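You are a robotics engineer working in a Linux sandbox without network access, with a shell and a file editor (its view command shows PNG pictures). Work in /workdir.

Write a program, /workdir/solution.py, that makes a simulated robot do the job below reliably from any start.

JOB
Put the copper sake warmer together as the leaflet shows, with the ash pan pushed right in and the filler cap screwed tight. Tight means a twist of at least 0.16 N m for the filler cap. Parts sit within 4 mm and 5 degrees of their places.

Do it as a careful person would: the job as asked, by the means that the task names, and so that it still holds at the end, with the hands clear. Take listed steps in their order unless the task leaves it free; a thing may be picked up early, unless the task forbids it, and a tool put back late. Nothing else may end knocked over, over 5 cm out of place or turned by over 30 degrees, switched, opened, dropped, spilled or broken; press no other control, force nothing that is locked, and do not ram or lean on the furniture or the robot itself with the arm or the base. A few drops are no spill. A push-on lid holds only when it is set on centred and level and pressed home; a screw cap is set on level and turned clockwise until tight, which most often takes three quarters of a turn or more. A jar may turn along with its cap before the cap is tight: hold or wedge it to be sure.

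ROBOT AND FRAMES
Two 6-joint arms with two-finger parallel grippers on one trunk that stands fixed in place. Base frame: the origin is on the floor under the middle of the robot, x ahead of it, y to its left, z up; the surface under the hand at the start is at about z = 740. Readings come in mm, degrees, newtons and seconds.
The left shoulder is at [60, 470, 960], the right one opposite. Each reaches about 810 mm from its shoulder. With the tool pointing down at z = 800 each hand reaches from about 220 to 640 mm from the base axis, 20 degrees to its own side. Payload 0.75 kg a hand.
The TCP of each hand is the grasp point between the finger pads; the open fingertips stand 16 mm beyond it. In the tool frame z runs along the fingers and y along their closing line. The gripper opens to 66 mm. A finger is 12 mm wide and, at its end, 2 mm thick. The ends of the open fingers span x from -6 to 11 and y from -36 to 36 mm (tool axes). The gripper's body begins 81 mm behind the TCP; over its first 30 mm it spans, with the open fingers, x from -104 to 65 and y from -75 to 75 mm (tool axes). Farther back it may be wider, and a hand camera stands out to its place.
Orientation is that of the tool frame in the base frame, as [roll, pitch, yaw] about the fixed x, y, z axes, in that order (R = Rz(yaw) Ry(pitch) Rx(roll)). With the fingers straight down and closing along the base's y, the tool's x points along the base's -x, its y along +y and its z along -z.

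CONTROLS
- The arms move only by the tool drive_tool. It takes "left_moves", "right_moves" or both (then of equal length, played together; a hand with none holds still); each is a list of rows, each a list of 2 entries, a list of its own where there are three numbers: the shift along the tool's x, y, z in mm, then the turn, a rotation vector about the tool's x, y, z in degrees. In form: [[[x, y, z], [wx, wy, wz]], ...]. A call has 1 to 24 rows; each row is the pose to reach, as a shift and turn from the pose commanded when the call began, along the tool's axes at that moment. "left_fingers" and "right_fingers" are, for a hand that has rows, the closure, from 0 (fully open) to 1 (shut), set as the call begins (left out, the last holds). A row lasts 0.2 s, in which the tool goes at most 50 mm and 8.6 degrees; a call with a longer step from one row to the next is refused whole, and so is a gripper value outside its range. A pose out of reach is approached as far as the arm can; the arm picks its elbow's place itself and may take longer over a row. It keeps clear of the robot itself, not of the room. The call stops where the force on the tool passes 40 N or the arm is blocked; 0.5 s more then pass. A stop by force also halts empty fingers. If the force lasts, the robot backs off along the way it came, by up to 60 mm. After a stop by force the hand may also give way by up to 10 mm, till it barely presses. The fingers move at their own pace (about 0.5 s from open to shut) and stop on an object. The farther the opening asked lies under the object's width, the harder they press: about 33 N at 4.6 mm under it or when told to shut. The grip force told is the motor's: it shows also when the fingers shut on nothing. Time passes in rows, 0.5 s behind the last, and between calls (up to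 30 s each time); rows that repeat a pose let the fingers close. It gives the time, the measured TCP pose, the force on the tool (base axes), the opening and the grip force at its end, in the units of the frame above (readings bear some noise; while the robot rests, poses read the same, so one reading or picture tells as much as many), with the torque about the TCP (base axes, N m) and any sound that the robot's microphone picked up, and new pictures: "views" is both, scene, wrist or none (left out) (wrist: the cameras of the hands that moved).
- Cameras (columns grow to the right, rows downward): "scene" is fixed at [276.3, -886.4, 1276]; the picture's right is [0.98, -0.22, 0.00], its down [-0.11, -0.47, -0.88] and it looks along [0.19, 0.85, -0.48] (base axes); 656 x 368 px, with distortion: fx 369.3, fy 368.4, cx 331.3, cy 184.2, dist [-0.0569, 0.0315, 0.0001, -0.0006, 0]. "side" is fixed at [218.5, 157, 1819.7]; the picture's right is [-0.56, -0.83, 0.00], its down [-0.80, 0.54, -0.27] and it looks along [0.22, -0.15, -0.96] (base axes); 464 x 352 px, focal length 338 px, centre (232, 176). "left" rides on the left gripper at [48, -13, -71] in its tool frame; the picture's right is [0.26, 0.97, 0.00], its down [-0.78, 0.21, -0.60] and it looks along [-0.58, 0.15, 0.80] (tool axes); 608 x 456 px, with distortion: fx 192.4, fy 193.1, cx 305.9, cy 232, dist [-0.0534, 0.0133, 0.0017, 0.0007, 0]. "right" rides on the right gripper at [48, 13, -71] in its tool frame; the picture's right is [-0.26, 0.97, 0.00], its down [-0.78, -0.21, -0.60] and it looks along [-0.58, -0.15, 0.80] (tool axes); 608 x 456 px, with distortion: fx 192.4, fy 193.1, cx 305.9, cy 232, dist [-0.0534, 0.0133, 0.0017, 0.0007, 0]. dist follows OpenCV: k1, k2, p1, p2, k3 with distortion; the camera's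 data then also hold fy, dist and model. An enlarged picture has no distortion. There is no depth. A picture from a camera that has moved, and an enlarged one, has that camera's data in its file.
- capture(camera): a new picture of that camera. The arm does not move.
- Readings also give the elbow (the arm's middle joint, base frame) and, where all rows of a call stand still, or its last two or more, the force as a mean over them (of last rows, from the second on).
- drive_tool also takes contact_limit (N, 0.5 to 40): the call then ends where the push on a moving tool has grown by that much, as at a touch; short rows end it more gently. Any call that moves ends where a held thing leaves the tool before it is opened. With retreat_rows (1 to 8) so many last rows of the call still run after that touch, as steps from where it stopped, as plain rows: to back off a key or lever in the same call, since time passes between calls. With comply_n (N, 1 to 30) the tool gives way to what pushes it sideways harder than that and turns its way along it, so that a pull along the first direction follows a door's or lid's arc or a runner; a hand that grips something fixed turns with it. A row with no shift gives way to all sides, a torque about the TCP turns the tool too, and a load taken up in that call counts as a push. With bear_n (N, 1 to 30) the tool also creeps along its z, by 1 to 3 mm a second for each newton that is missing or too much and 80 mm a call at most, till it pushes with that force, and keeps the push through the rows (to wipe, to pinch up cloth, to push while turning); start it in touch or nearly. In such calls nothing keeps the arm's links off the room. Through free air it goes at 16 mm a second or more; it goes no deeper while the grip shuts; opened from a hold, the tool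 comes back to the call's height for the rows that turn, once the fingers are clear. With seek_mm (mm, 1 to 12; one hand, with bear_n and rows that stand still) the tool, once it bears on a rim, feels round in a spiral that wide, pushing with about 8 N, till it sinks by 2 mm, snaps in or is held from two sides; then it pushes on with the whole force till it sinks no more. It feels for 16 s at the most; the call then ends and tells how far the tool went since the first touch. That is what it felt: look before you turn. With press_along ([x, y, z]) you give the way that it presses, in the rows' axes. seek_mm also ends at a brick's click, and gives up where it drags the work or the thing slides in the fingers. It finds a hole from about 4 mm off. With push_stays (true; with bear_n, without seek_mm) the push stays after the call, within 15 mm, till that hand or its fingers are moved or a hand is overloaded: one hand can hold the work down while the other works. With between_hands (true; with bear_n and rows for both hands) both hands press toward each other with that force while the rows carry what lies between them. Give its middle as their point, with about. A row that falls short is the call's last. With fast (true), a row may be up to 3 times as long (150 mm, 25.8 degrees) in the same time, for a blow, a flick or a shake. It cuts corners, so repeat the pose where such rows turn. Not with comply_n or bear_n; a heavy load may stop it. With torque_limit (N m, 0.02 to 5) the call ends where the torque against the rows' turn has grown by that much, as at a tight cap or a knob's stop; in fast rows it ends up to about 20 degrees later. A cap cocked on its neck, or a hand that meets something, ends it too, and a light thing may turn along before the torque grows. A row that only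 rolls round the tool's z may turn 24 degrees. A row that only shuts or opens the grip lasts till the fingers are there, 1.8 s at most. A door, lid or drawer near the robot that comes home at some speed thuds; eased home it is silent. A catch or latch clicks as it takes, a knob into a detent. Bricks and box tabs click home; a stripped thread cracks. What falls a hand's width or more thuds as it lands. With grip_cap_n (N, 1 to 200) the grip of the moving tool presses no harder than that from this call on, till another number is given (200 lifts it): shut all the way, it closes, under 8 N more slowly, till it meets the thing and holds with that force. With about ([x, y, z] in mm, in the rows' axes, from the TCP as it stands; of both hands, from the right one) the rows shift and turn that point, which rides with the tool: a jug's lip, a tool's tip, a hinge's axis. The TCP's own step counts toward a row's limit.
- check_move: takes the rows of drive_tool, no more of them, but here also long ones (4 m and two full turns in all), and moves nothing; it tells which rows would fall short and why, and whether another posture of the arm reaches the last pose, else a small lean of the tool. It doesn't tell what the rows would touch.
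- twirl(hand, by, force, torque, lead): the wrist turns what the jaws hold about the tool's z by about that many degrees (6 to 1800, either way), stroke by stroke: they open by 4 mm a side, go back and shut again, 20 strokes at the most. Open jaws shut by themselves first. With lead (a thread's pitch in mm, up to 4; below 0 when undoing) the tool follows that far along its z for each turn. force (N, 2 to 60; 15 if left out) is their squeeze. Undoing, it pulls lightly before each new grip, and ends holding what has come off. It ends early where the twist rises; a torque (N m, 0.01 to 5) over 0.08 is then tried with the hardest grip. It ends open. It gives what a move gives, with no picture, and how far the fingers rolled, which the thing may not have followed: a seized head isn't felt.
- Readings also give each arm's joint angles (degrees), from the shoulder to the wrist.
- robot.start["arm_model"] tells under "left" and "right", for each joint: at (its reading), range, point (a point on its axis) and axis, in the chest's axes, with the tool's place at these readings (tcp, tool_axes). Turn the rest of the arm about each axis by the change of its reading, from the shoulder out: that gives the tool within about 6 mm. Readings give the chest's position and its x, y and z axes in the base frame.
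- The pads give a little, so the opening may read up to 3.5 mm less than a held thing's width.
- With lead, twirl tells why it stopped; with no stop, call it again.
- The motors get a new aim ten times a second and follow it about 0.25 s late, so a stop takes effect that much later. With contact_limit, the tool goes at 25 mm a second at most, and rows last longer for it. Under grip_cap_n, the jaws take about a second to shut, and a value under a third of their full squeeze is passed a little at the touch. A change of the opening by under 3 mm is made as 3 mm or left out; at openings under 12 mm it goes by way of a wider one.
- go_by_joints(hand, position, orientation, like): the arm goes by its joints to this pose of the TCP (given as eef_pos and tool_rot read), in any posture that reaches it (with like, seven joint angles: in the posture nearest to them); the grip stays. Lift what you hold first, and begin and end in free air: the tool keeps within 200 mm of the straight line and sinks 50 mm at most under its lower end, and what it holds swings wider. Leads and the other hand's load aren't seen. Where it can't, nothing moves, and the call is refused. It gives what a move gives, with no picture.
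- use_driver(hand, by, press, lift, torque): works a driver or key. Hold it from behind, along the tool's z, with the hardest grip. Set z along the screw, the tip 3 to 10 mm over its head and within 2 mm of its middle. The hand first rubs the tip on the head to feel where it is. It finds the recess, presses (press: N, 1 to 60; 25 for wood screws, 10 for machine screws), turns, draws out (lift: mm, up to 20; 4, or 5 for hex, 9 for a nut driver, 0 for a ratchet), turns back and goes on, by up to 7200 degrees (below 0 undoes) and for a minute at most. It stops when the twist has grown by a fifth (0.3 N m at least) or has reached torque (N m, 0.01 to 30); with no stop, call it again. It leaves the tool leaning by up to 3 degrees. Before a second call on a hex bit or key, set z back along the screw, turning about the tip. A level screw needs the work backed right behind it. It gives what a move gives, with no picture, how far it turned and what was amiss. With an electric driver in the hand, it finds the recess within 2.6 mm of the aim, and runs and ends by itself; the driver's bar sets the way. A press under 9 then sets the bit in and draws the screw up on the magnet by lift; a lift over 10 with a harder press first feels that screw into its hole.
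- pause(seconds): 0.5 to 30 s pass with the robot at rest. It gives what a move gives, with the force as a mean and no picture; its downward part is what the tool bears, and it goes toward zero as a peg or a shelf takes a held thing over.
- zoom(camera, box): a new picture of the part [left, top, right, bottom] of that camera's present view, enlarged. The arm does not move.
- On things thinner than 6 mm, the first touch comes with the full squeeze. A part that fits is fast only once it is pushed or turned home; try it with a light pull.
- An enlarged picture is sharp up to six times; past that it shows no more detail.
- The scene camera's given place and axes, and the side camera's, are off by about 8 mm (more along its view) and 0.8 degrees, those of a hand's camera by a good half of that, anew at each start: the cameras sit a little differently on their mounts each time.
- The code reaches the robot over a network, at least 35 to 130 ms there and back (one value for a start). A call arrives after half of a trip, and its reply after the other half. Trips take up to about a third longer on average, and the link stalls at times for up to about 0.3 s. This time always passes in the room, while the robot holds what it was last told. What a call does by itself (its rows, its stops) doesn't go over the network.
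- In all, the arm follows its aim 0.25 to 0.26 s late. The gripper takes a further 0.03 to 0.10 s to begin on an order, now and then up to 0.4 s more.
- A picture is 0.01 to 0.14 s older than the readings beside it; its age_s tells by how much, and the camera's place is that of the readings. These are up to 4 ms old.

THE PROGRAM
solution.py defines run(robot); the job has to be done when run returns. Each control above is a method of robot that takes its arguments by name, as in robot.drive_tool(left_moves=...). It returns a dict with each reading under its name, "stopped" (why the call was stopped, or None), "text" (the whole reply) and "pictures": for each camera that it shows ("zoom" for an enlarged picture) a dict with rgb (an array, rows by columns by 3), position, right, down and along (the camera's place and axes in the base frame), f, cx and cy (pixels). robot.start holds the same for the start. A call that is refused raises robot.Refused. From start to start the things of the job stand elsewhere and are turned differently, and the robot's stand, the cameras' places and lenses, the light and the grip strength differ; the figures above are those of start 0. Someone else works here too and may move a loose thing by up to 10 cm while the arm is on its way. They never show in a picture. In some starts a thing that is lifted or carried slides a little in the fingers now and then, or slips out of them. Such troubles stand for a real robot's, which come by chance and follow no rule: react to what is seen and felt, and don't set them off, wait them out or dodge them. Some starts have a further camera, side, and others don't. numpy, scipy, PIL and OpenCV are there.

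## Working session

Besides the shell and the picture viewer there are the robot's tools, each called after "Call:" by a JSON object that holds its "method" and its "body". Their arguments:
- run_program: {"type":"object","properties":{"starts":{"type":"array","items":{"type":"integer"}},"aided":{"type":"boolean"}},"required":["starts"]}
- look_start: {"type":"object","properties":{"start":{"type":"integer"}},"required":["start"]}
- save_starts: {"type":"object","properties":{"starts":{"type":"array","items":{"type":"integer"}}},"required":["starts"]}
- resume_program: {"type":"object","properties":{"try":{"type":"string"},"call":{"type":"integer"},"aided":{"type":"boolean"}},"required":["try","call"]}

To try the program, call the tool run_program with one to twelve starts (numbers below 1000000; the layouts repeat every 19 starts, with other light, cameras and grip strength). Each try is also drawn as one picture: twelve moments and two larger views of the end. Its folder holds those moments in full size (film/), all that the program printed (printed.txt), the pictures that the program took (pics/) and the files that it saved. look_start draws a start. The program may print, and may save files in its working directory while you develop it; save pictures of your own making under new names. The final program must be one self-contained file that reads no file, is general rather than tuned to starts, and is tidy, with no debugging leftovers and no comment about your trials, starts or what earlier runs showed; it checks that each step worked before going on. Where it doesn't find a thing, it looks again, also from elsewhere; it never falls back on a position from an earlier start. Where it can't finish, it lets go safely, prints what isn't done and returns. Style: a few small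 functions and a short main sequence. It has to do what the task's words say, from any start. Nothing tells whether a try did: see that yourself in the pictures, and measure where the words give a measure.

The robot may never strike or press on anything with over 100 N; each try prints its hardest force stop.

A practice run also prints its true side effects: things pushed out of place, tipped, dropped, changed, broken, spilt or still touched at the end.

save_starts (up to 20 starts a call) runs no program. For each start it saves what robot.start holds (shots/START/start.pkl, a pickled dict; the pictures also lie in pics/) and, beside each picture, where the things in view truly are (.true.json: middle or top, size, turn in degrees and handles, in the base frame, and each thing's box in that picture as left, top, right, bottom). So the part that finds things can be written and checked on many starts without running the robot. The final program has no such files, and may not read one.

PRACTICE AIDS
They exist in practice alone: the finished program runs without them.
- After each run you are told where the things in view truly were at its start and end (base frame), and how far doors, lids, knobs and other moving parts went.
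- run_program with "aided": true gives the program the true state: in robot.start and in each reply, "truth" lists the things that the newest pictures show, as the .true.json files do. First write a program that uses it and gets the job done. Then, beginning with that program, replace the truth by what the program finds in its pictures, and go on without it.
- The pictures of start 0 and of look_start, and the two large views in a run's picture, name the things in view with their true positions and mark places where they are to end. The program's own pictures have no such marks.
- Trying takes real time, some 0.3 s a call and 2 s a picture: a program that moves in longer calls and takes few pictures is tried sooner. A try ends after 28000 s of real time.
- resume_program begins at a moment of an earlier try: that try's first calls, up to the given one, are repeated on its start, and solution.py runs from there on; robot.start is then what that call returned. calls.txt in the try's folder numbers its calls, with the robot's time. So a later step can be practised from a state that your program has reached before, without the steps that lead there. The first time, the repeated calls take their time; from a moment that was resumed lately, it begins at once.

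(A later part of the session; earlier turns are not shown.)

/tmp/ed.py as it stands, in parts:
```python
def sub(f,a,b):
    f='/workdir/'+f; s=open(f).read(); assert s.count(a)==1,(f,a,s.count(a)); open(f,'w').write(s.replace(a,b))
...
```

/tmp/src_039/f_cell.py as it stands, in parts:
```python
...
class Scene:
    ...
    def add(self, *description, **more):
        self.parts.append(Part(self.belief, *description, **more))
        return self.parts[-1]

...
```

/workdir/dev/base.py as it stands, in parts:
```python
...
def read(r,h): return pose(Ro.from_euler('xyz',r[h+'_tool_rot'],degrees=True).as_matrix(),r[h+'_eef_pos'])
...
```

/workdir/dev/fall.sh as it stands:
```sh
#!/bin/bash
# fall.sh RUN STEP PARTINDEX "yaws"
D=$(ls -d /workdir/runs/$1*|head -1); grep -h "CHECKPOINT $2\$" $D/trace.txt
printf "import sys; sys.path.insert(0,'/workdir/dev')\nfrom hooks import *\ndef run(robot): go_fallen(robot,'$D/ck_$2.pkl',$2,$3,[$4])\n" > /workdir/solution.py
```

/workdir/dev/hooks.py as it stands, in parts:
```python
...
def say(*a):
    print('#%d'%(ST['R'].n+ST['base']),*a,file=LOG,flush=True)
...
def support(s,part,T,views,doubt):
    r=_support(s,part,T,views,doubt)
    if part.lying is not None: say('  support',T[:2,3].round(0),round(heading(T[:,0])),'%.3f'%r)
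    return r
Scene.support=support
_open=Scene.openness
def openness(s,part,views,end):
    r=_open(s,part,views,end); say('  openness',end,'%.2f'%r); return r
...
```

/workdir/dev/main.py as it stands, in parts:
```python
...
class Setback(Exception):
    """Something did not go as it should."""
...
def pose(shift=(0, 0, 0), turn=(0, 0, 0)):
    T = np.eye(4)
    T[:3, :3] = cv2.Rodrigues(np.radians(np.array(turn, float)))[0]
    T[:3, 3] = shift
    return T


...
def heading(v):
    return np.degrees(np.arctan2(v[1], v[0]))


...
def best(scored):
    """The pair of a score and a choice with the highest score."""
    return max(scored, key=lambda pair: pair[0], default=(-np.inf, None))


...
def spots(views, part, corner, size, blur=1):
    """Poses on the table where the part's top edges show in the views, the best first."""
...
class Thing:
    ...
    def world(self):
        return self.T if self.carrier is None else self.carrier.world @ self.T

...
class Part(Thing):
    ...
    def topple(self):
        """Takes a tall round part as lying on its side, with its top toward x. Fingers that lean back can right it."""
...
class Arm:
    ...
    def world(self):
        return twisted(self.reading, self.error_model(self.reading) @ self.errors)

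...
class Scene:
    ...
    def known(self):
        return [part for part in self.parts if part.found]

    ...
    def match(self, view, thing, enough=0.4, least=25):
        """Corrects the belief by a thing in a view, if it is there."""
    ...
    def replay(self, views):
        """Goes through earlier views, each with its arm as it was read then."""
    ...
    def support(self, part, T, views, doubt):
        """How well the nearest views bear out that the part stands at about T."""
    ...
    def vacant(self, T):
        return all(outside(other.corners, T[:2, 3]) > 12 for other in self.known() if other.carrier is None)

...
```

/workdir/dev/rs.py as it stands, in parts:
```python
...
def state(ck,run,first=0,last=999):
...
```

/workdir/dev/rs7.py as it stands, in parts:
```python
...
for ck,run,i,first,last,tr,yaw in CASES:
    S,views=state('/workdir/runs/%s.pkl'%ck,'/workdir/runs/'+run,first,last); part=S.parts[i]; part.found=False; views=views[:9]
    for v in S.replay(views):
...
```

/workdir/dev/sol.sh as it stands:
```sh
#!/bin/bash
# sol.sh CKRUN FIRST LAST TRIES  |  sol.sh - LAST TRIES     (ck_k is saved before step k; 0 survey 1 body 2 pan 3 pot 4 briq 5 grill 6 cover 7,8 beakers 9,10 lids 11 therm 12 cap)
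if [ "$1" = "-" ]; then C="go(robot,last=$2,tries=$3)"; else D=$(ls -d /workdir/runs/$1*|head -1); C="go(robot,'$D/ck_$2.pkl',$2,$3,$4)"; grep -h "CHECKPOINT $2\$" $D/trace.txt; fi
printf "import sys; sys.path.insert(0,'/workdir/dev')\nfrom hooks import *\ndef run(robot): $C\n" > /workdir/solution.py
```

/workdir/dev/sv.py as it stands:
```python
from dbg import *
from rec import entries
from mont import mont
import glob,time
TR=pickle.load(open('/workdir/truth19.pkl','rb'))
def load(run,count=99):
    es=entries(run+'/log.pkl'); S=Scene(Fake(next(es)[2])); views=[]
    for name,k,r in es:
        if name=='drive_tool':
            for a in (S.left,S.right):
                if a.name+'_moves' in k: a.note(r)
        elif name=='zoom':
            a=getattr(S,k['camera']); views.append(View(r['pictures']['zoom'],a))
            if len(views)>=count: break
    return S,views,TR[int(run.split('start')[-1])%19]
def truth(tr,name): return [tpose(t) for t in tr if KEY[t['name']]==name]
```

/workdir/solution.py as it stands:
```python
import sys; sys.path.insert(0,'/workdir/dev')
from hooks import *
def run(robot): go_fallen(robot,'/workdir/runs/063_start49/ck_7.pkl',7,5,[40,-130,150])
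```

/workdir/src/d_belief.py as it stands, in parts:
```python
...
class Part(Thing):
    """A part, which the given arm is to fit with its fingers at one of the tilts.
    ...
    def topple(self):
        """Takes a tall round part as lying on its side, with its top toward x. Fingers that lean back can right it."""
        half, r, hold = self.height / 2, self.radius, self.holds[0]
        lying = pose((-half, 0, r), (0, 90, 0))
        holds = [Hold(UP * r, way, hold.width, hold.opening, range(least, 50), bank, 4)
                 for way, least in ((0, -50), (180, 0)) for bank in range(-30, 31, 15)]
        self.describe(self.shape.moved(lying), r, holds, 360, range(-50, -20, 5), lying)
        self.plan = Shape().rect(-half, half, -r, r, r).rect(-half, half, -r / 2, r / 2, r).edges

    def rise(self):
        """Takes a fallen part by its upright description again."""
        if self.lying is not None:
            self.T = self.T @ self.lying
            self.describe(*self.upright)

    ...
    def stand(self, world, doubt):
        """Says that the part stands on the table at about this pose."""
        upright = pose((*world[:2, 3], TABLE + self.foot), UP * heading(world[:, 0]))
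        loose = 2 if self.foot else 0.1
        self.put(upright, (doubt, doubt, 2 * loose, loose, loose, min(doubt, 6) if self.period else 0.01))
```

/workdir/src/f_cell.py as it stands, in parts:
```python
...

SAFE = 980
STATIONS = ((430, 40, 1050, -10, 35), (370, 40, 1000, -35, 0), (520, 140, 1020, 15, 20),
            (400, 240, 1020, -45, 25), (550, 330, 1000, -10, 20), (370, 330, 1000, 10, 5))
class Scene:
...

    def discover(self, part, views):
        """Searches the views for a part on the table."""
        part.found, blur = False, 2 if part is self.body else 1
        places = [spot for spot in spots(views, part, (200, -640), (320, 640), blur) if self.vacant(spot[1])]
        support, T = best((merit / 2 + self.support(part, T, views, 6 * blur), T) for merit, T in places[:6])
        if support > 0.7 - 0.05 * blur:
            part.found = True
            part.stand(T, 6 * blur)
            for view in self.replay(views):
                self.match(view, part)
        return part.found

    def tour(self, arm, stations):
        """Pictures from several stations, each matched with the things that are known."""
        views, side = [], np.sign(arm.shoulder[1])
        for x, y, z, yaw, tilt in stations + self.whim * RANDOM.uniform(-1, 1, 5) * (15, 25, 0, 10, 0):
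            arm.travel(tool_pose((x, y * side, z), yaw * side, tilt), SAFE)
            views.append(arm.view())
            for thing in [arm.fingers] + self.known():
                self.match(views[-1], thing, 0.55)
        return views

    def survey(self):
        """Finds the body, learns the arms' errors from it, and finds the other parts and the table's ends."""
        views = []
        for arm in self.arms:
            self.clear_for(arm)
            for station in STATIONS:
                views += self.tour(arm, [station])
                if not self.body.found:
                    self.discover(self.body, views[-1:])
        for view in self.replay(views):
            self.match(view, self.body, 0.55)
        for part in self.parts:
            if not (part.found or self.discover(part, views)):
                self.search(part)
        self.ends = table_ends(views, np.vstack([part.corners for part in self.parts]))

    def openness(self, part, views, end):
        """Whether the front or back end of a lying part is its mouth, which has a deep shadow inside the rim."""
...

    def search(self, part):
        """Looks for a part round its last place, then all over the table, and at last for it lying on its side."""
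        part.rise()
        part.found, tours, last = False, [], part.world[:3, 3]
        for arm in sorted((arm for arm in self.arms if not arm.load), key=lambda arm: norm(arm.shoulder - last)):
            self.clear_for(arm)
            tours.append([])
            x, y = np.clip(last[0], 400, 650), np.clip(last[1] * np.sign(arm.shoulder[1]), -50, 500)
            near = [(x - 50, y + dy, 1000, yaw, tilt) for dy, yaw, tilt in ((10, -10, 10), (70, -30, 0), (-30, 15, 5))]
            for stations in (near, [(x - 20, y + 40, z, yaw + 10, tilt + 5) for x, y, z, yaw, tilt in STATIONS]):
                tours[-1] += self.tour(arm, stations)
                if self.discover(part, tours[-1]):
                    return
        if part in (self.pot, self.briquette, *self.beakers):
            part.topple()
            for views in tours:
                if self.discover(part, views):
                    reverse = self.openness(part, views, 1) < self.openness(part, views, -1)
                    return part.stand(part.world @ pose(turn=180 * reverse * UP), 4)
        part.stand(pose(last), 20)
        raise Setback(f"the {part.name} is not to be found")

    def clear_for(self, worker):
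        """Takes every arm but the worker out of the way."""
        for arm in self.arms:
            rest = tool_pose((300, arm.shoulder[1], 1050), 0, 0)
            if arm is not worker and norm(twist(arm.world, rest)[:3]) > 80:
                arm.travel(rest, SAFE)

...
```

Call:
{"method": "resume_program", "body": {"try": "063_start49", "call": 423}}

```text
start 49: the program ran to its end; ended at 1247 s after 317 calls; force stops 0; side effects: none; picture: runs/069_start49/film.png
truly, at the start (base frame, mm): copper warmer body middle [604.0, -88.0, 809.0], turned -88.0 degrees; ash pan middle [407.0, 101.0, 755.0], turned -57.0 degrees; iron fire pot middle [557.0, 296.0, 778.0], turned -68.0 degrees; charcoal briquette middle [540.0, 177.0, 763.0], turned -58.0 degrees; snack grill middle [706.0, 211.0, 772.0], turned -25.0 degrees; bath cover middle [426.0, -351.0, 757.0], turned -87.0 degrees; tin beaker middle [658.0, -325.0, 798.0], turned -108.0 degrees; beaker lid middle [388.0, -132.0, 754.0], turned -101.0 degrees; tin beaker middle [622.0, -432.0, 798.0], turned -54.0 degrees; beaker lid middle [475.0, -140.0, 754.0], turned -66.0 degrees; sake thermometer middle [629.0, 354.0, 786.0], turned -90.0 degrees; filler cap middle [404.0, -35.0, 749.0], turned -118.0 degrees
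truly, at the end (base frame, mm): copper warmer body middle [462.0, -5.0, 809.0], turned -115.0 degrees; ash pan middle [464.0, 104.0, 768.0], turned -115.0 degrees; iron fire pot middle [505.0, 85.0, 844.0], turned -92.0 degrees; charcoal briquette middle [506.0, 84.0, 875.0], turned -8.0 degrees; snack grill middle [505.0, 85.0, 882.0], turned -115.0 degrees; bath cover middle [451.0, -27.0, 876.0], turned -115.0 degrees; tin beaker middle [659.0, -324.0, 798.0], turned -108.0 degrees; beaker lid middle [279.0, -158.0, 754.0], turned -86.0 degrees; tin beaker middle [486.0, -7.0, 842.0], turned 35.0 degrees; beaker lid middle [403.0, -172.0, 754.0], turned -48.0 degrees; sake thermometer middle [629.0, 354.0, 786.0], turned -90.0 degrees; filler cap middle [542.0, -300.0, 749.0], turned -149.0 degrees
laid beaker [ 545. -434.  757.] 40
#442 the beaker is not where it was
found True [ 605. -409.  740.] 37
stood None [ 580. -400.  740.]
laid beaker [ 540. -400.  757.] -130
#548 the beaker is not where it was
found True [ 525. -470.  740.] -112
stood None [ 524. -469.  740.]
laid beaker [ 484. -469.  757.] 150
#635 the beaker is not where it was
found True [ 438. -405.  740.] 135
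stood None [ 442. -404.  740.]
None
```

```bash
cd /workdir/runs/069_start49; grep -E "open|SOUND|SETB|set_aside" trace.txt | cut -c1-100; grep "see r beaker" trace.txt | tail -3; cp ov/$(ls ov | tail -1) /tmp/m.jpg
```

```text
#442 SETBACK the beaker is not where it was
#484   openness 1 0.00
#484   openness -1 -1.27
#484 set_aside beaker
#548 SETBACK the beaker is not where it was
#590   openness 1 0.00
#590   openness -1 -1.35
#635 SETBACK the beaker is not where it was
#677   openness 1 0.00
#677   openness -1 0.17
#730   see r beaker 0.72 n214 [ 0.2  0.1 -0.  -0.1 -0.1  0. ]
#732   see r beaker 0.79 n181 [ 0.5  0.7 -0.   0.2 -0.2  0. ]
#737   see r beaker 0.84 n136 [-0.1  0.2  0.3 -0.3 -0.4  0. ]
```

View /tmp/m.jpg

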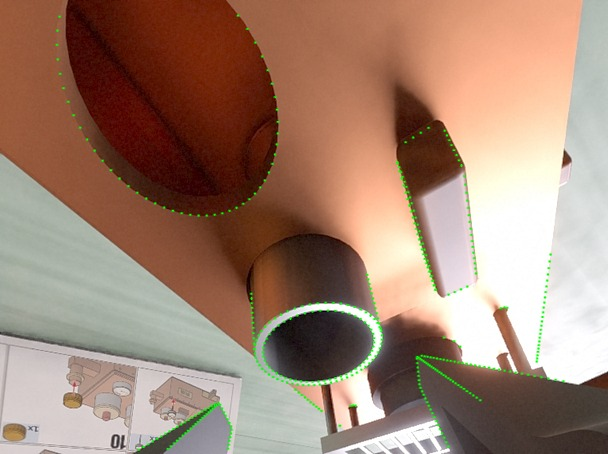

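```bash
cd /workdir/dev; ./fall.sh 063_start49 4 9 "20,-110,160"
```

```text
#327 CHECKPOINT 4
```

Call:
{"method": "resume_program", "body": {"try": "063_start49", "call": 327}}

```text
start 49: the program ran to its end; ended at 614 s after 51 calls; force stops 0; side effects: none; picture: runs/070_start49/film.png
truly, at the start (base frame, mm): copper warmer body middle [604.0, -88.0, 809.0], turned -88.0 degrees; ash pan middle [407.0, 101.0, 755.0], turned -57.0 degrees; iron fire pot middle [557.0, 296.0, 778.0], turned -68.0 degrees; charcoal briquette middle [540.0, 177.0, 763.0], turned -58.0 degrees; snack grill middle [706.0, 211.0, 772.0], turned -25.0 degrees; bath cover middle [426.0, -351.0, 757.0], turned -87.0 degrees; tin beaker middle [658.0, -325.0, 798.0], turned -108.0 degrees; beaker lid middle [388.0, -132.0, 754.0], turned -101.0 degrees; tin beaker middle [622.0, -432.0, 798.0], turned -54.0 degrees; beaker lid middle [475.0, -140.0, 754.0], turned -66.0 degrees; sake thermometer middle [629.0, 354.0, 786.0], turned -90.0 degrees; filler cap middle [404.0, -35.0, 749.0], turned -118.0 degrees
truly, at the end (base frame, mm): copper warmer body middle [462.0, -5.0, 809.0], turned -115.0 degrees; ash pan middle [464.0, 104.0, 768.0], turned -115.0 degrees; iron fire pot middle [505.0, 84.0, 844.0], turned -92.0 degrees; charcoal briquette middle [534.0, 186.0, 762.0], turned 109.0 degrees; snack grill middle [558.0, 399.0, 772.0], turned -61.0 degrees; bath cover middle [426.0, -351.0, 757.0], turned -87.0 degrees; tin beaker middle [658.0, -325.0, 798.0], turned -108.0 degrees; beaker lid middle [279.0, -158.0, 754.0], turned -86.0 degrees; tin beaker middle [622.0, -432.0, 798.0], turned -54.0 degrees; beaker lid middle [403.0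, -172.0, 754.0], turned -48.0 degrees; sake thermometer middle [629.0, 354.0, 786.0], turned -90.0 degrees; filler cap middle [542.0, -300.0, 749.0], turned -149.0 degrees
laid briquette [502. 176. 762.] 20
#348 the briquette is not where it was
found False [ 428. -182.  740.] 0
stood None [ 428. -182.  740.]
FAILED Missing('the briquette is out of reach')
```

```bash
cd /workdir/dev; cat > rs6.py <<'EOF'
from rs import *
CASES=[('063_start49/ck_4','070_start49',9,22,99,(534,186))]
for ck,run,i,first,last,tr in CASES:
    S,views=state('/workdir/runs/%s.pkl'%ck,'/workdir/runs/'+run,first,last); part=S.parts[i]; part.found=False
    for v in S.replay(views):
        for t in S.known(): S.match(v,t,.55)
    print(run,len(views),[l.world[:2,3].round() for l in S.lids])
    for lying in (0,1):
      if lying: part.topple()
      for nm,vs in (('near3',views[:3]),('arm9',views[:9]),('other',views[9:]),('all',views)):
        places=[s for s in spots(vs,part,(200,-640),(320,640)) if S.vacant(s[1])][:6]
        sc=sorted([(m/2+S.support(part,T,vs,6),m,*T[:2,3],heading(T[:,0])) for m,T in places],reverse=True)
        print('   ',lying,nm,*['%.2f(%.2f) %d,%d,%d |'%s for s in sc[:3]],flush=True)
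EOF
python3 rs6.py
```

```text
070_start49 12 [array([ 341., -219.]), array([ 280., -159.])]
    0 near3 0.44(0.22) 610,68,0 | 0.43(0.20) 606,52,0 | 0.40(0.31) 602,306,0 |
    0 arm9 0.40(0.27) 758,10,0 | 0.39(0.24) 798,-200,0 | 0.38(0.24) 752,-170,0 |
    0 other 0.48(0.22) 428,-182,0 | 0.48(0.29) 594,138,0 | 0.43(0.39) 522,-280,0 |
    0 all 0.39(0.34) 522,-274,0 | 0.38(0.23) 800,-202,0 | 0.36(0.25) 760,8,0 |
    1 near3 0.71(0.36) 542,186,21 | 0.43(0.30) 620,314,0 | 0.40(0.30) 610,328,-35 |
    1 arm9 0.64(0.29) 542,186,-162 | 0.44(0.29) 432,154,63 | 0.42(0.33) 408,106,148 |
    1 other 0.44(0.22) 522,-114,56 | 0.42(0.28) 390,-166,-91 | 0.34(0.24) 506,-294,91 |
    1 all 0.43(0.27) 404,94,63 | 0.42(0.31) 410,106,-28 | 0.39(0.26) 432,156,-120 |
```

```bash
cd /workdir/dev; cat > _e.py <<'EOF'
from ed import *
f='/workdir/src/f_cell.py'; s=open(f).read()
a=s.index('    def discover'); b=s.index('    def tour')
s=s[:a]+'''    def discover(self, part, tours, enough, guises=(Part.rise,)):
        """Searches the views of each tour for a part on the table, and takes the best sighting if it is good enough."""
        part.found, blur, sightings = False, 2 if part is self.body else 1, []
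        for guise, views in itertools.product(guises, tours):
            guise(part)
            places = [spot for spot in spots(views, part, (200, -640), (320, 640), blur) if self.vacant(spot[1])][:6]
            sightings += [(merit / 2 + self.support(part, T, views, 6 * blur), (guise, views, T)) for merit, T in places]
        score, sighting = best(sightings)
        if score > enough:
            part.found, (guise, views, T) = True, sighting
            guise(part)
            part.stand(T, 6 * blur)
            for view in self.replay(views):
                self.match(view, part)
        return part.found

'''+s[b:]
a=s.index('    def search'); b=s.index('    def clear_for')
s=s[:a]+'''    def search(self, part):
        """Looks for a part round its last place, then all over the table, and at last also for it lying on its side."""
        part.found, tours, last = False, [], part.world[:3, 3]
        for arm in sorted((arm for arm in self.arms if not arm.load), key=lambda arm: norm(arm.shoulder - last)):
            self.clear_for(arm)
            x, y = np.clip(last[0], 400, 650), np.clip(last[1] * np.sign(arm.shoulder[1]), -50, 500)
            near = [(x - 50, y + dy, 1000, yaw, tilt) for dy, yaw, tilt in ((10, -10, 10), (70, -30, 0), (-30, 15, 5))]
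            for stations in (near, np.add(STATIONS, (-20, 40, 0, 10, 5))):
                tours.append(self.tour(arm, stations))
                if self.discover(part, tours[-1:], 0.75):
                    return
        rolls = part in (self.pot, self.briquette, *self.beakers)
        if not self.discover(part, tours, 0.6, (Part.rise, Part.topple) if rolls else (Part.rise,)):
            part.stand(pose(last), 20)
            raise Setback(f"the {part.name} is not to be found")
        if part.lying is not None and self.openness(part, sum(tours, []), 1) < self.openness(part, sum(tours, []), -1):
            part.stand(part.world @ pose(turn=180 * UP), 4)

'''+s[b:]
open(f,'w').write(s)
sub('src/f_cell.py','self.discover(self.body, views[-1:])','self.discover(self.body, [views[-1:]], 0.6)')
sub('src/f_cell.py','self.discover(part, views)):','self.discover(part, [views], 0.65)):')
sub('src/d_belief.py','''        half, r, hold = self.height / 2''','''        self.rise()
        half, r, hold = self.height / 2''')
sub('dev/hooks.py','''    if part.lying is not None: say('  support',T[:2,3].round(0),round(heading(T[:,0])),'%.3f'%r)
''','''    ST.setdefault('sup',[]).append((round(r,2),part.lying is not None,*T[:2,3].astype(int).tolist()))
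''')
sub('dev/hooks.py','''_open=Scene.openness
''','''_disc=Scene.discover
def discover(s,part,tours,enough,*a):
    ST['sup']=[]; r=_disc(s,part,tours,enough,*a); say('  discover',part.name,enough,r,part.world[:2,3].round(),sorted(ST['sup'])[::-1][:4]); return r
Scene.discover=discover
_open=Scene.openness
''')
EOF
python3 _e.py; grep -n "discover" *.py | grep -v "^hooks\|^_e\|^rs" | cut -c1-120
```

```text
fallback_043.py:830:    def discover(self, part, views):
fallback_043.py:860:                    self.discover(self.body, views[-1:])
fallback_043.py:864:            if not (part.found or self.discover(part, views)):
fallback_043.py:876:                if self.discover(part, views):
main.py:887:    def discover(self, part, views):
main.py:917:                    self.discover(self.body, views[-1:])
main.py:921:            if not (part.found or self.discover(part, views)):
main.py:947:                if self.discover(part, tours[-1]):
main.py:952:                if self.discover(part, views):
s2.py:8:            ok=S.discover(p,views[:1],blur=2)
s2.py:12:        else: ok=S.discover(p,views)
```

Call:
{"method": "resume_program", "body": {"try": "063_start49", "call": 327}}

```text
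start 49: the program ran to its end; ended at 633 s after 61 calls; force stops 0; side effects: none; picture: runs/071_start49/film.png
truly, at the start (base frame, mm): copper warmer body middle [604.0, -88.0, 809.0], turned -88.0 degrees; ash pan middle [407.0, 101.0, 755.0], turned -57.0 degrees; iron fire pot middle [557.0, 296.0, 778.0], turned -68.0 degrees; charcoal briquette middle [540.0, 177.0, 763.0], turned -58.0 degrees; snack grill middle [706.0, 211.0, 772.0], turned -25.0 degrees; bath cover middle [426.0, -351.0, 757.0], turned -87.0 degrees; tin beaker middle [658.0, -325.0, 798.0], turned -108.0 degrees; beaker lid middle [388.0, -132.0, 754.0], turned -101.0 degrees; tin beaker middle [622.0, -432.0, 798.0], turned -54.0 degrees; beaker lid middle [475.0, -140.0, 754.0], turned -66.0 degrees; sake thermometer middle [629.0, 354.0, 786.0], turned -90.0 degrees; filler cap middle [404.0, -35.0, 749.0], turned -118.0 degrees
truly, at the end (base frame, mm): copper warmer body middle [462.0, -5.0, 809.0], turned -115.0 degrees; ash pan middle [464.0, 104.0, 768.0], turned -115.0 degrees; iron fire pot middle [505.0, 84.0, 844.0], turned -92.0 degrees; charcoal briquette middle [543.0, 183.0, 762.0], turned 110.0 degrees; snack grill middle [558.0, 399.0, 772.0], turned -61.0 degrees; bath cover middle [426.0, -351.0, 757.0], turned -87.0 degrees; tin beaker middle [658.0, -325.0, 798.0], turned -108.0 degrees; beaker lid middle [279.0, -158.0, 754.0], turned -86.0 degrees; tin beaker middle [622.0, -432.0, 798.0], turned -54.0 degrees; beaker lid middle [403.0, -172.0, 754.0], turned -48.0 degrees; sake thermometer middle [629.0, 354.0, 786.0], turned -90.0 degrees; filler cap middle [542.0, -300.0, 749.0], turned -149.0 degrees
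laid briquette [502. 176. 762.] 20
#346 the briquette is not where it was
found False [ 392. -165.  740.] 0
stood None [ 392. -165.  740.]
FAILED Missing('the briquette is out of reach')
```

```bash
cd /workdir/dev; grep -E "discover" ../runs/071_start49/trace.txt | cut -c1-200; python3 - <<'EOF'
import cv2,numpy as np,glob
fs=sorted(glob.glob('../runs/071_start49/ov/*.jpg'))
print([f[-7:-4] for f in fs])
ims=[cv2.resize(cv2.imread(f),(500,375)) for f in fs[-13:-10]+fs[-4:-1]]
cv2.imwrite('/tmp/m.png',np.vstack([np.hstack(ims[:3]),np.hstack(ims[3:])]))
EOF
```

```text
#356   discover briquette 0.75 False [604.  54.] [(0.33, False, 604, 54), (np.float64(0.25), False, 536, 198), (np.float64(0.23), False, 602, 306), (np.float64(0.22), False, 414, 100)]
#368   discover briquette 0.75 False [726.  40.] [(np.float64(0.26), False, 798, -200), (np.float64(0.26), False, 752, -170), (np.float64(0.24), False, 758, 10), (np.float64(0.23), False, 794, -282)]
#376   discover briquette 0.75 False [596. 296.] [(0.33, False, 594, 142), (0.33, False, 574, 130), (np.float64(0.26), False, 406, 82), (np.float64(0.23), False, 522, -280)]
#388   discover briquette 0.75 False [610. 166.] [(np.float64(0.5), False, 394, -190), (0.33, False, 618, 296), (0.33, False, 610, 166), (np.float64(0.31), False, 792, -282)]
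#388   discover briquette 0.6 True [ 392. -165.] [(np.float64(0.54), True, 554, 184), (np.float64(0.52), True, 552, 184), (np.float64(0.5), False, 392, -190), (0.33, True, 594, 126)]
['332', '334', '338', '352', '354', '356', '358', '360', '362', '364', '366', '368', '372', '374', '376', '378', '380', '382', '384', '386', '388']
```

View /tmp/m.png

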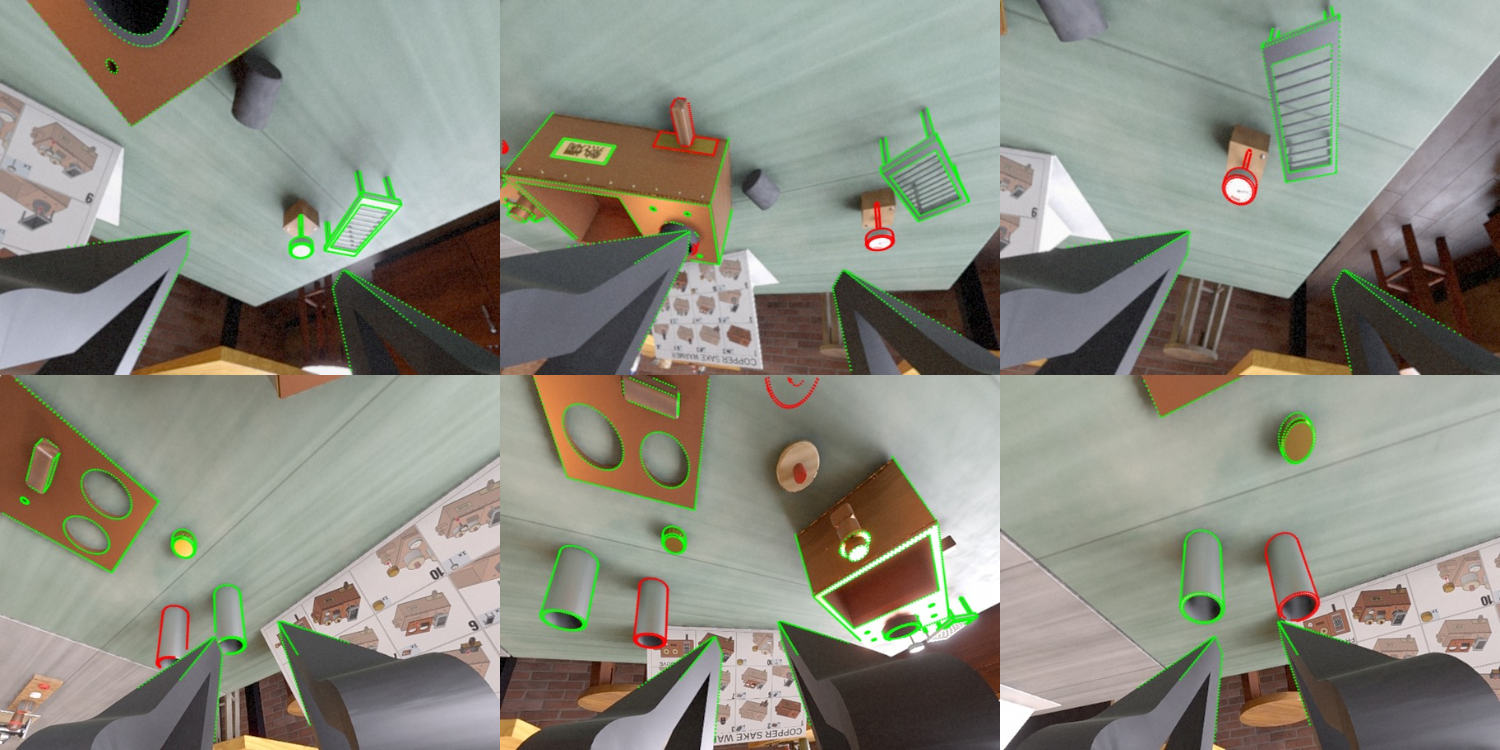

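```bash
cd /workdir/dev; cat > _e.py <<'EOF'
from ed import *
f='/workdir/src/f_cell.py'; s=open(f).read()
a=s.index('    def search'); b=s.index('    def clear_for')
s=s[:a]+'''    def search(self, part):
        """Looks for a part round its last place, then all over the table; first with the nearer hand, then the other."""
        part.found, last = False, part.world[:3, 3]
        guises = (Part.rise, Part.topple) if part in (self.pot, self.briquette, *self.beakers) else (Part.rise,)
        for arm in sorted((arm for arm in self.arms if not arm.load), key=lambda arm: norm(arm.shoulder - last)):
            self.clear_for(arm)
            x, y = np.clip(last[0], 400, 650), np.clip(last[1] * np.sign(arm.shoulder[1]), -50, 500)
            near = self.tour(arm, np.add(ROUND_A_PLACE, (x, y, 0, 0, 0)))
            if self.discover(part, [near], 0.75):
                return
            views = near + self.tour(arm, np.add(STATIONS, (-20, 40, 0, 10, 5)))
            if self.discover(part, [near, views], 0.62, guises):
                if part.lying is not None and self.openness(part, views, 1) < self.openness(part, views, -1):
                    part.stand(part.world @ pose(turn=180 * UP), 4)
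                return
        part.stand(pose(last), 20)
        raise Setback(f"the {part.name} is not to be found")

'''+s[b:]
open(f,'w').write(s)
sub('src/f_cell.py','''SAFE = 980
''','''SAFE = 980  # a height at which the fingers clear everything
# Where the left hand takes its pictures, as x, y, z, yaw and tilt; the right hand mirrors it.
ROUND_A_PLACE = ((-50, 10, 1000, -10, 10), (-50, 70, 1000, -30, 0), (-50, -30, 1000, 15, 5))
''')
sub('dev/hooks.py','(round(r,2),part','(round(float(r),2),part')
EOF
python3 _e.py
```

```text
(no output)
```

Call:
{"method": "resume_program", "body": {"try": "063_start49", "call": 327}}

```text
start 49: the program ran to its end; ended at 898 s after 199 calls; force stops 0; side effects: kd coal is still touched; picture: runs/072_start49/film.png
truly, at the start (base frame, mm): copper warmer body middle [604.0, -88.0, 809.0], turned -88.0 degrees; ash pan middle [407.0, 101.0, 755.0], turned -57.0 degrees; iron fire pot middle [557.0, 296.0, 778.0], turned -68.0 degrees; charcoal briquette middle [540.0, 177.0, 763.0], turned -58.0 degrees; snack grill middle [706.0, 211.0, 772.0], turned -25.0 degrees; bath cover middle [426.0, -351.0, 757.0], turned -87.0 degrees; tin beaker middle [658.0, -325.0, 798.0], turned -108.0 degrees; beaker lid middle [388.0, -132.0, 754.0], turned -101.0 degrees; tin beaker middle [622.0, -432.0, 798.0], turned -54.0 degrees; beaker lid middle [475.0, -140.0, 754.0], turned -66.0 degrees; sake thermometer middle [629.0, 354.0, 786.0], turned -90.0 degrees; filler cap middle [404.0, -35.0, 749.0], turned -118.0 degrees
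truly, at the end (base frame, mm): copper warmer body middle [462.0, -5.0, 809.0], turned -115.0 degrees; ash pan middle [464.0, 104.0, 768.0], turned -115.0 degrees; iron fire pot middle [505.0, 84.0, 844.0], turned -92.0 degrees; charcoal briquette middle [460.0, 247.0, 1076.0], turned 104.0 degrees; snack grill middle [558.0, 399.0, 772.0], turned -61.0 degrees; bath cover middle [426.0, -351.0, 757.0], turned -87.0 degrees; tin beaker middle [658.0, -325.0, 798.0], turned -108.0 degrees; beaker lid middle [279.0, -158.0, 754.0], turned -86.0 degrees; tin beaker middle [622.0, -432.0, 798.0], turned -54.0 degrees; beaker lid middle [403.0, -172.0, 754.0], turned -48.0 degrees; sake thermometer middle [629.0, 354.0, 786.0], turned -90.0 degrees; filler cap middle [542.0, -300.0, 749.0], turned -149.0 degrees
laid briquette [502. 176. 762.] 20
#346 the briquette is not where it was
found True [538. 181. 740.] 22
stood None [525. 213. 740.]
laid briquette [445. 213. 762.] -110
#442 the briquette is not where it was
found True [438. 175. 740.] -109
stood None [477. 239. 740.]
FAILED Setback('the left arm does not get through')
```

```bash
cd /workdir/dev; grep -E "discover|open" ../runs/072_start49/trace.txt | cut -c1-150; tail -14 ../runs/072_start49/trace.txt | grep "^#" | sed 's/  */ /g' | cut -c1-190; python3 - <<'EOF'
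import cv2,numpy as np,glob,re
ns=[int(l[1:4]) for l in open('../runs/072_start49/trace.txt') if 'see l briq' in l]
print(ns); ims=[]
for n in ns[:24]:
    im=cv2.resize(cv2.imread('../runs/072_start49/ov/%03d.jpg'%n),(260,195)); cv2.putText(im,str(n),(3,15),0,.5,(0,255,255)); ims.append(im)
while len(ims)%6: ims.append(0*ims[0])
cv2.imwrite('/tmp/m.png',np.vstack([np.hstack(ims[k:k+6]) for k in range(0,len(ims),6)]))
EOF
```

```text
#356   discover briquette 0.75 False [414. 100.] [(0.28, False, 414, 100), (0.24, False, 530, 196), (0.22, False, 602, 306), (0.22, False, 428, 142)]
#368   discover briquette 0.62 True [538. 181.] [(0.51, True, 544, 182), (0.49, True, 546, 182), (0.33, False, 604, 52), (0.3, True, 432, 154)]
#368   openness 1 0.00
#368   openness -1 -0.78
#453   discover briquette 0.75 False [724. -44.] [(0.27, False, 432, 178), (0.26, False, 422, 136), (0.25, False, 724, -44), (0.24, False, 598, 306)]
#465   discover briquette 0.62 True [438. 175.] [(0.63, True, 436, 172), (0.61, True, 438, 176), (0.33, True, 582, -130), (0.33, True, 426, 142)]
#465   openness 1 -1.92
#465   openness -1 0.17
#523 mv l [ 2. -1. -1.] miss [ 0.1 0.7 -1.7 -0.1 0. -0. ] F [16. -9. 6.] w42.8 
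#524 mv l [-19. 8. 1.] miss [-1. 0.4 1.3 0. -0. -0.2] F [11. -4. 2.] w42.8 
#525 mv l [-18. 8. -0.] miss [ 1.7 0.2 0.4 0.2 -0. -0. ] F [0. 2. 2.] w42.8 
#526 mv l [ -2. -0. -279.] miss [ 1.6 0.2 278.9 0.3 -0. -0. ] F [0. 2. 2.] w42.8 SHORT joint 6 at its end 
#526 File "/workdir/dev/main.py", line 1114, in carry
[332, 334, 338, 374, 376, 378, 380, 386, 391, 396, 403, 405, 411, 417, 422, 427, 429, 431, 435, 470, 472, 478, 483, 488, 493, 495, 499, 504, 509, 514, 516, 521]
```

View /tmp/m.png

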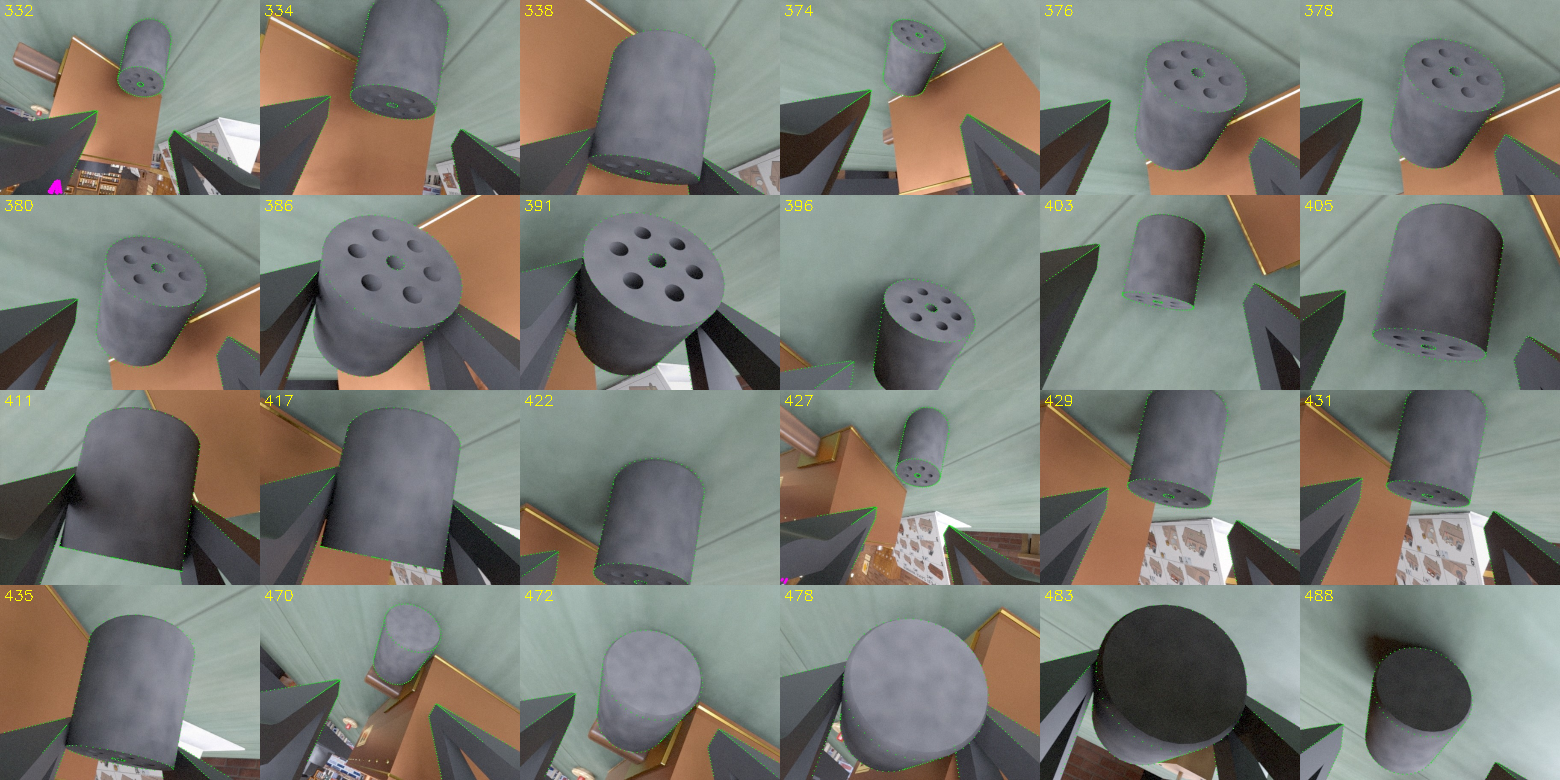

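```bash
cd /workdir/dev; ./sol.sh - 99 8; cp -r ../src src_073; awk 'length>120{print FILENAME": "FNR": "length}' ../src/*.py
```

```text
../src/b_shapes.py: 62: 122
../src/b_shapes.py: 77: 125
../src/c_vision.py: 77: 128
../src/c_vision.py: 150: 124
../src/d_belief.py: 77: 123
../src/e_arm.py: 194: 122
../src/f_cell.py: 18: 123
../src/f_cell.py: 88: 121
../src/f_cell.py: 136: 121
../src/h_body.py: 5: 121
```

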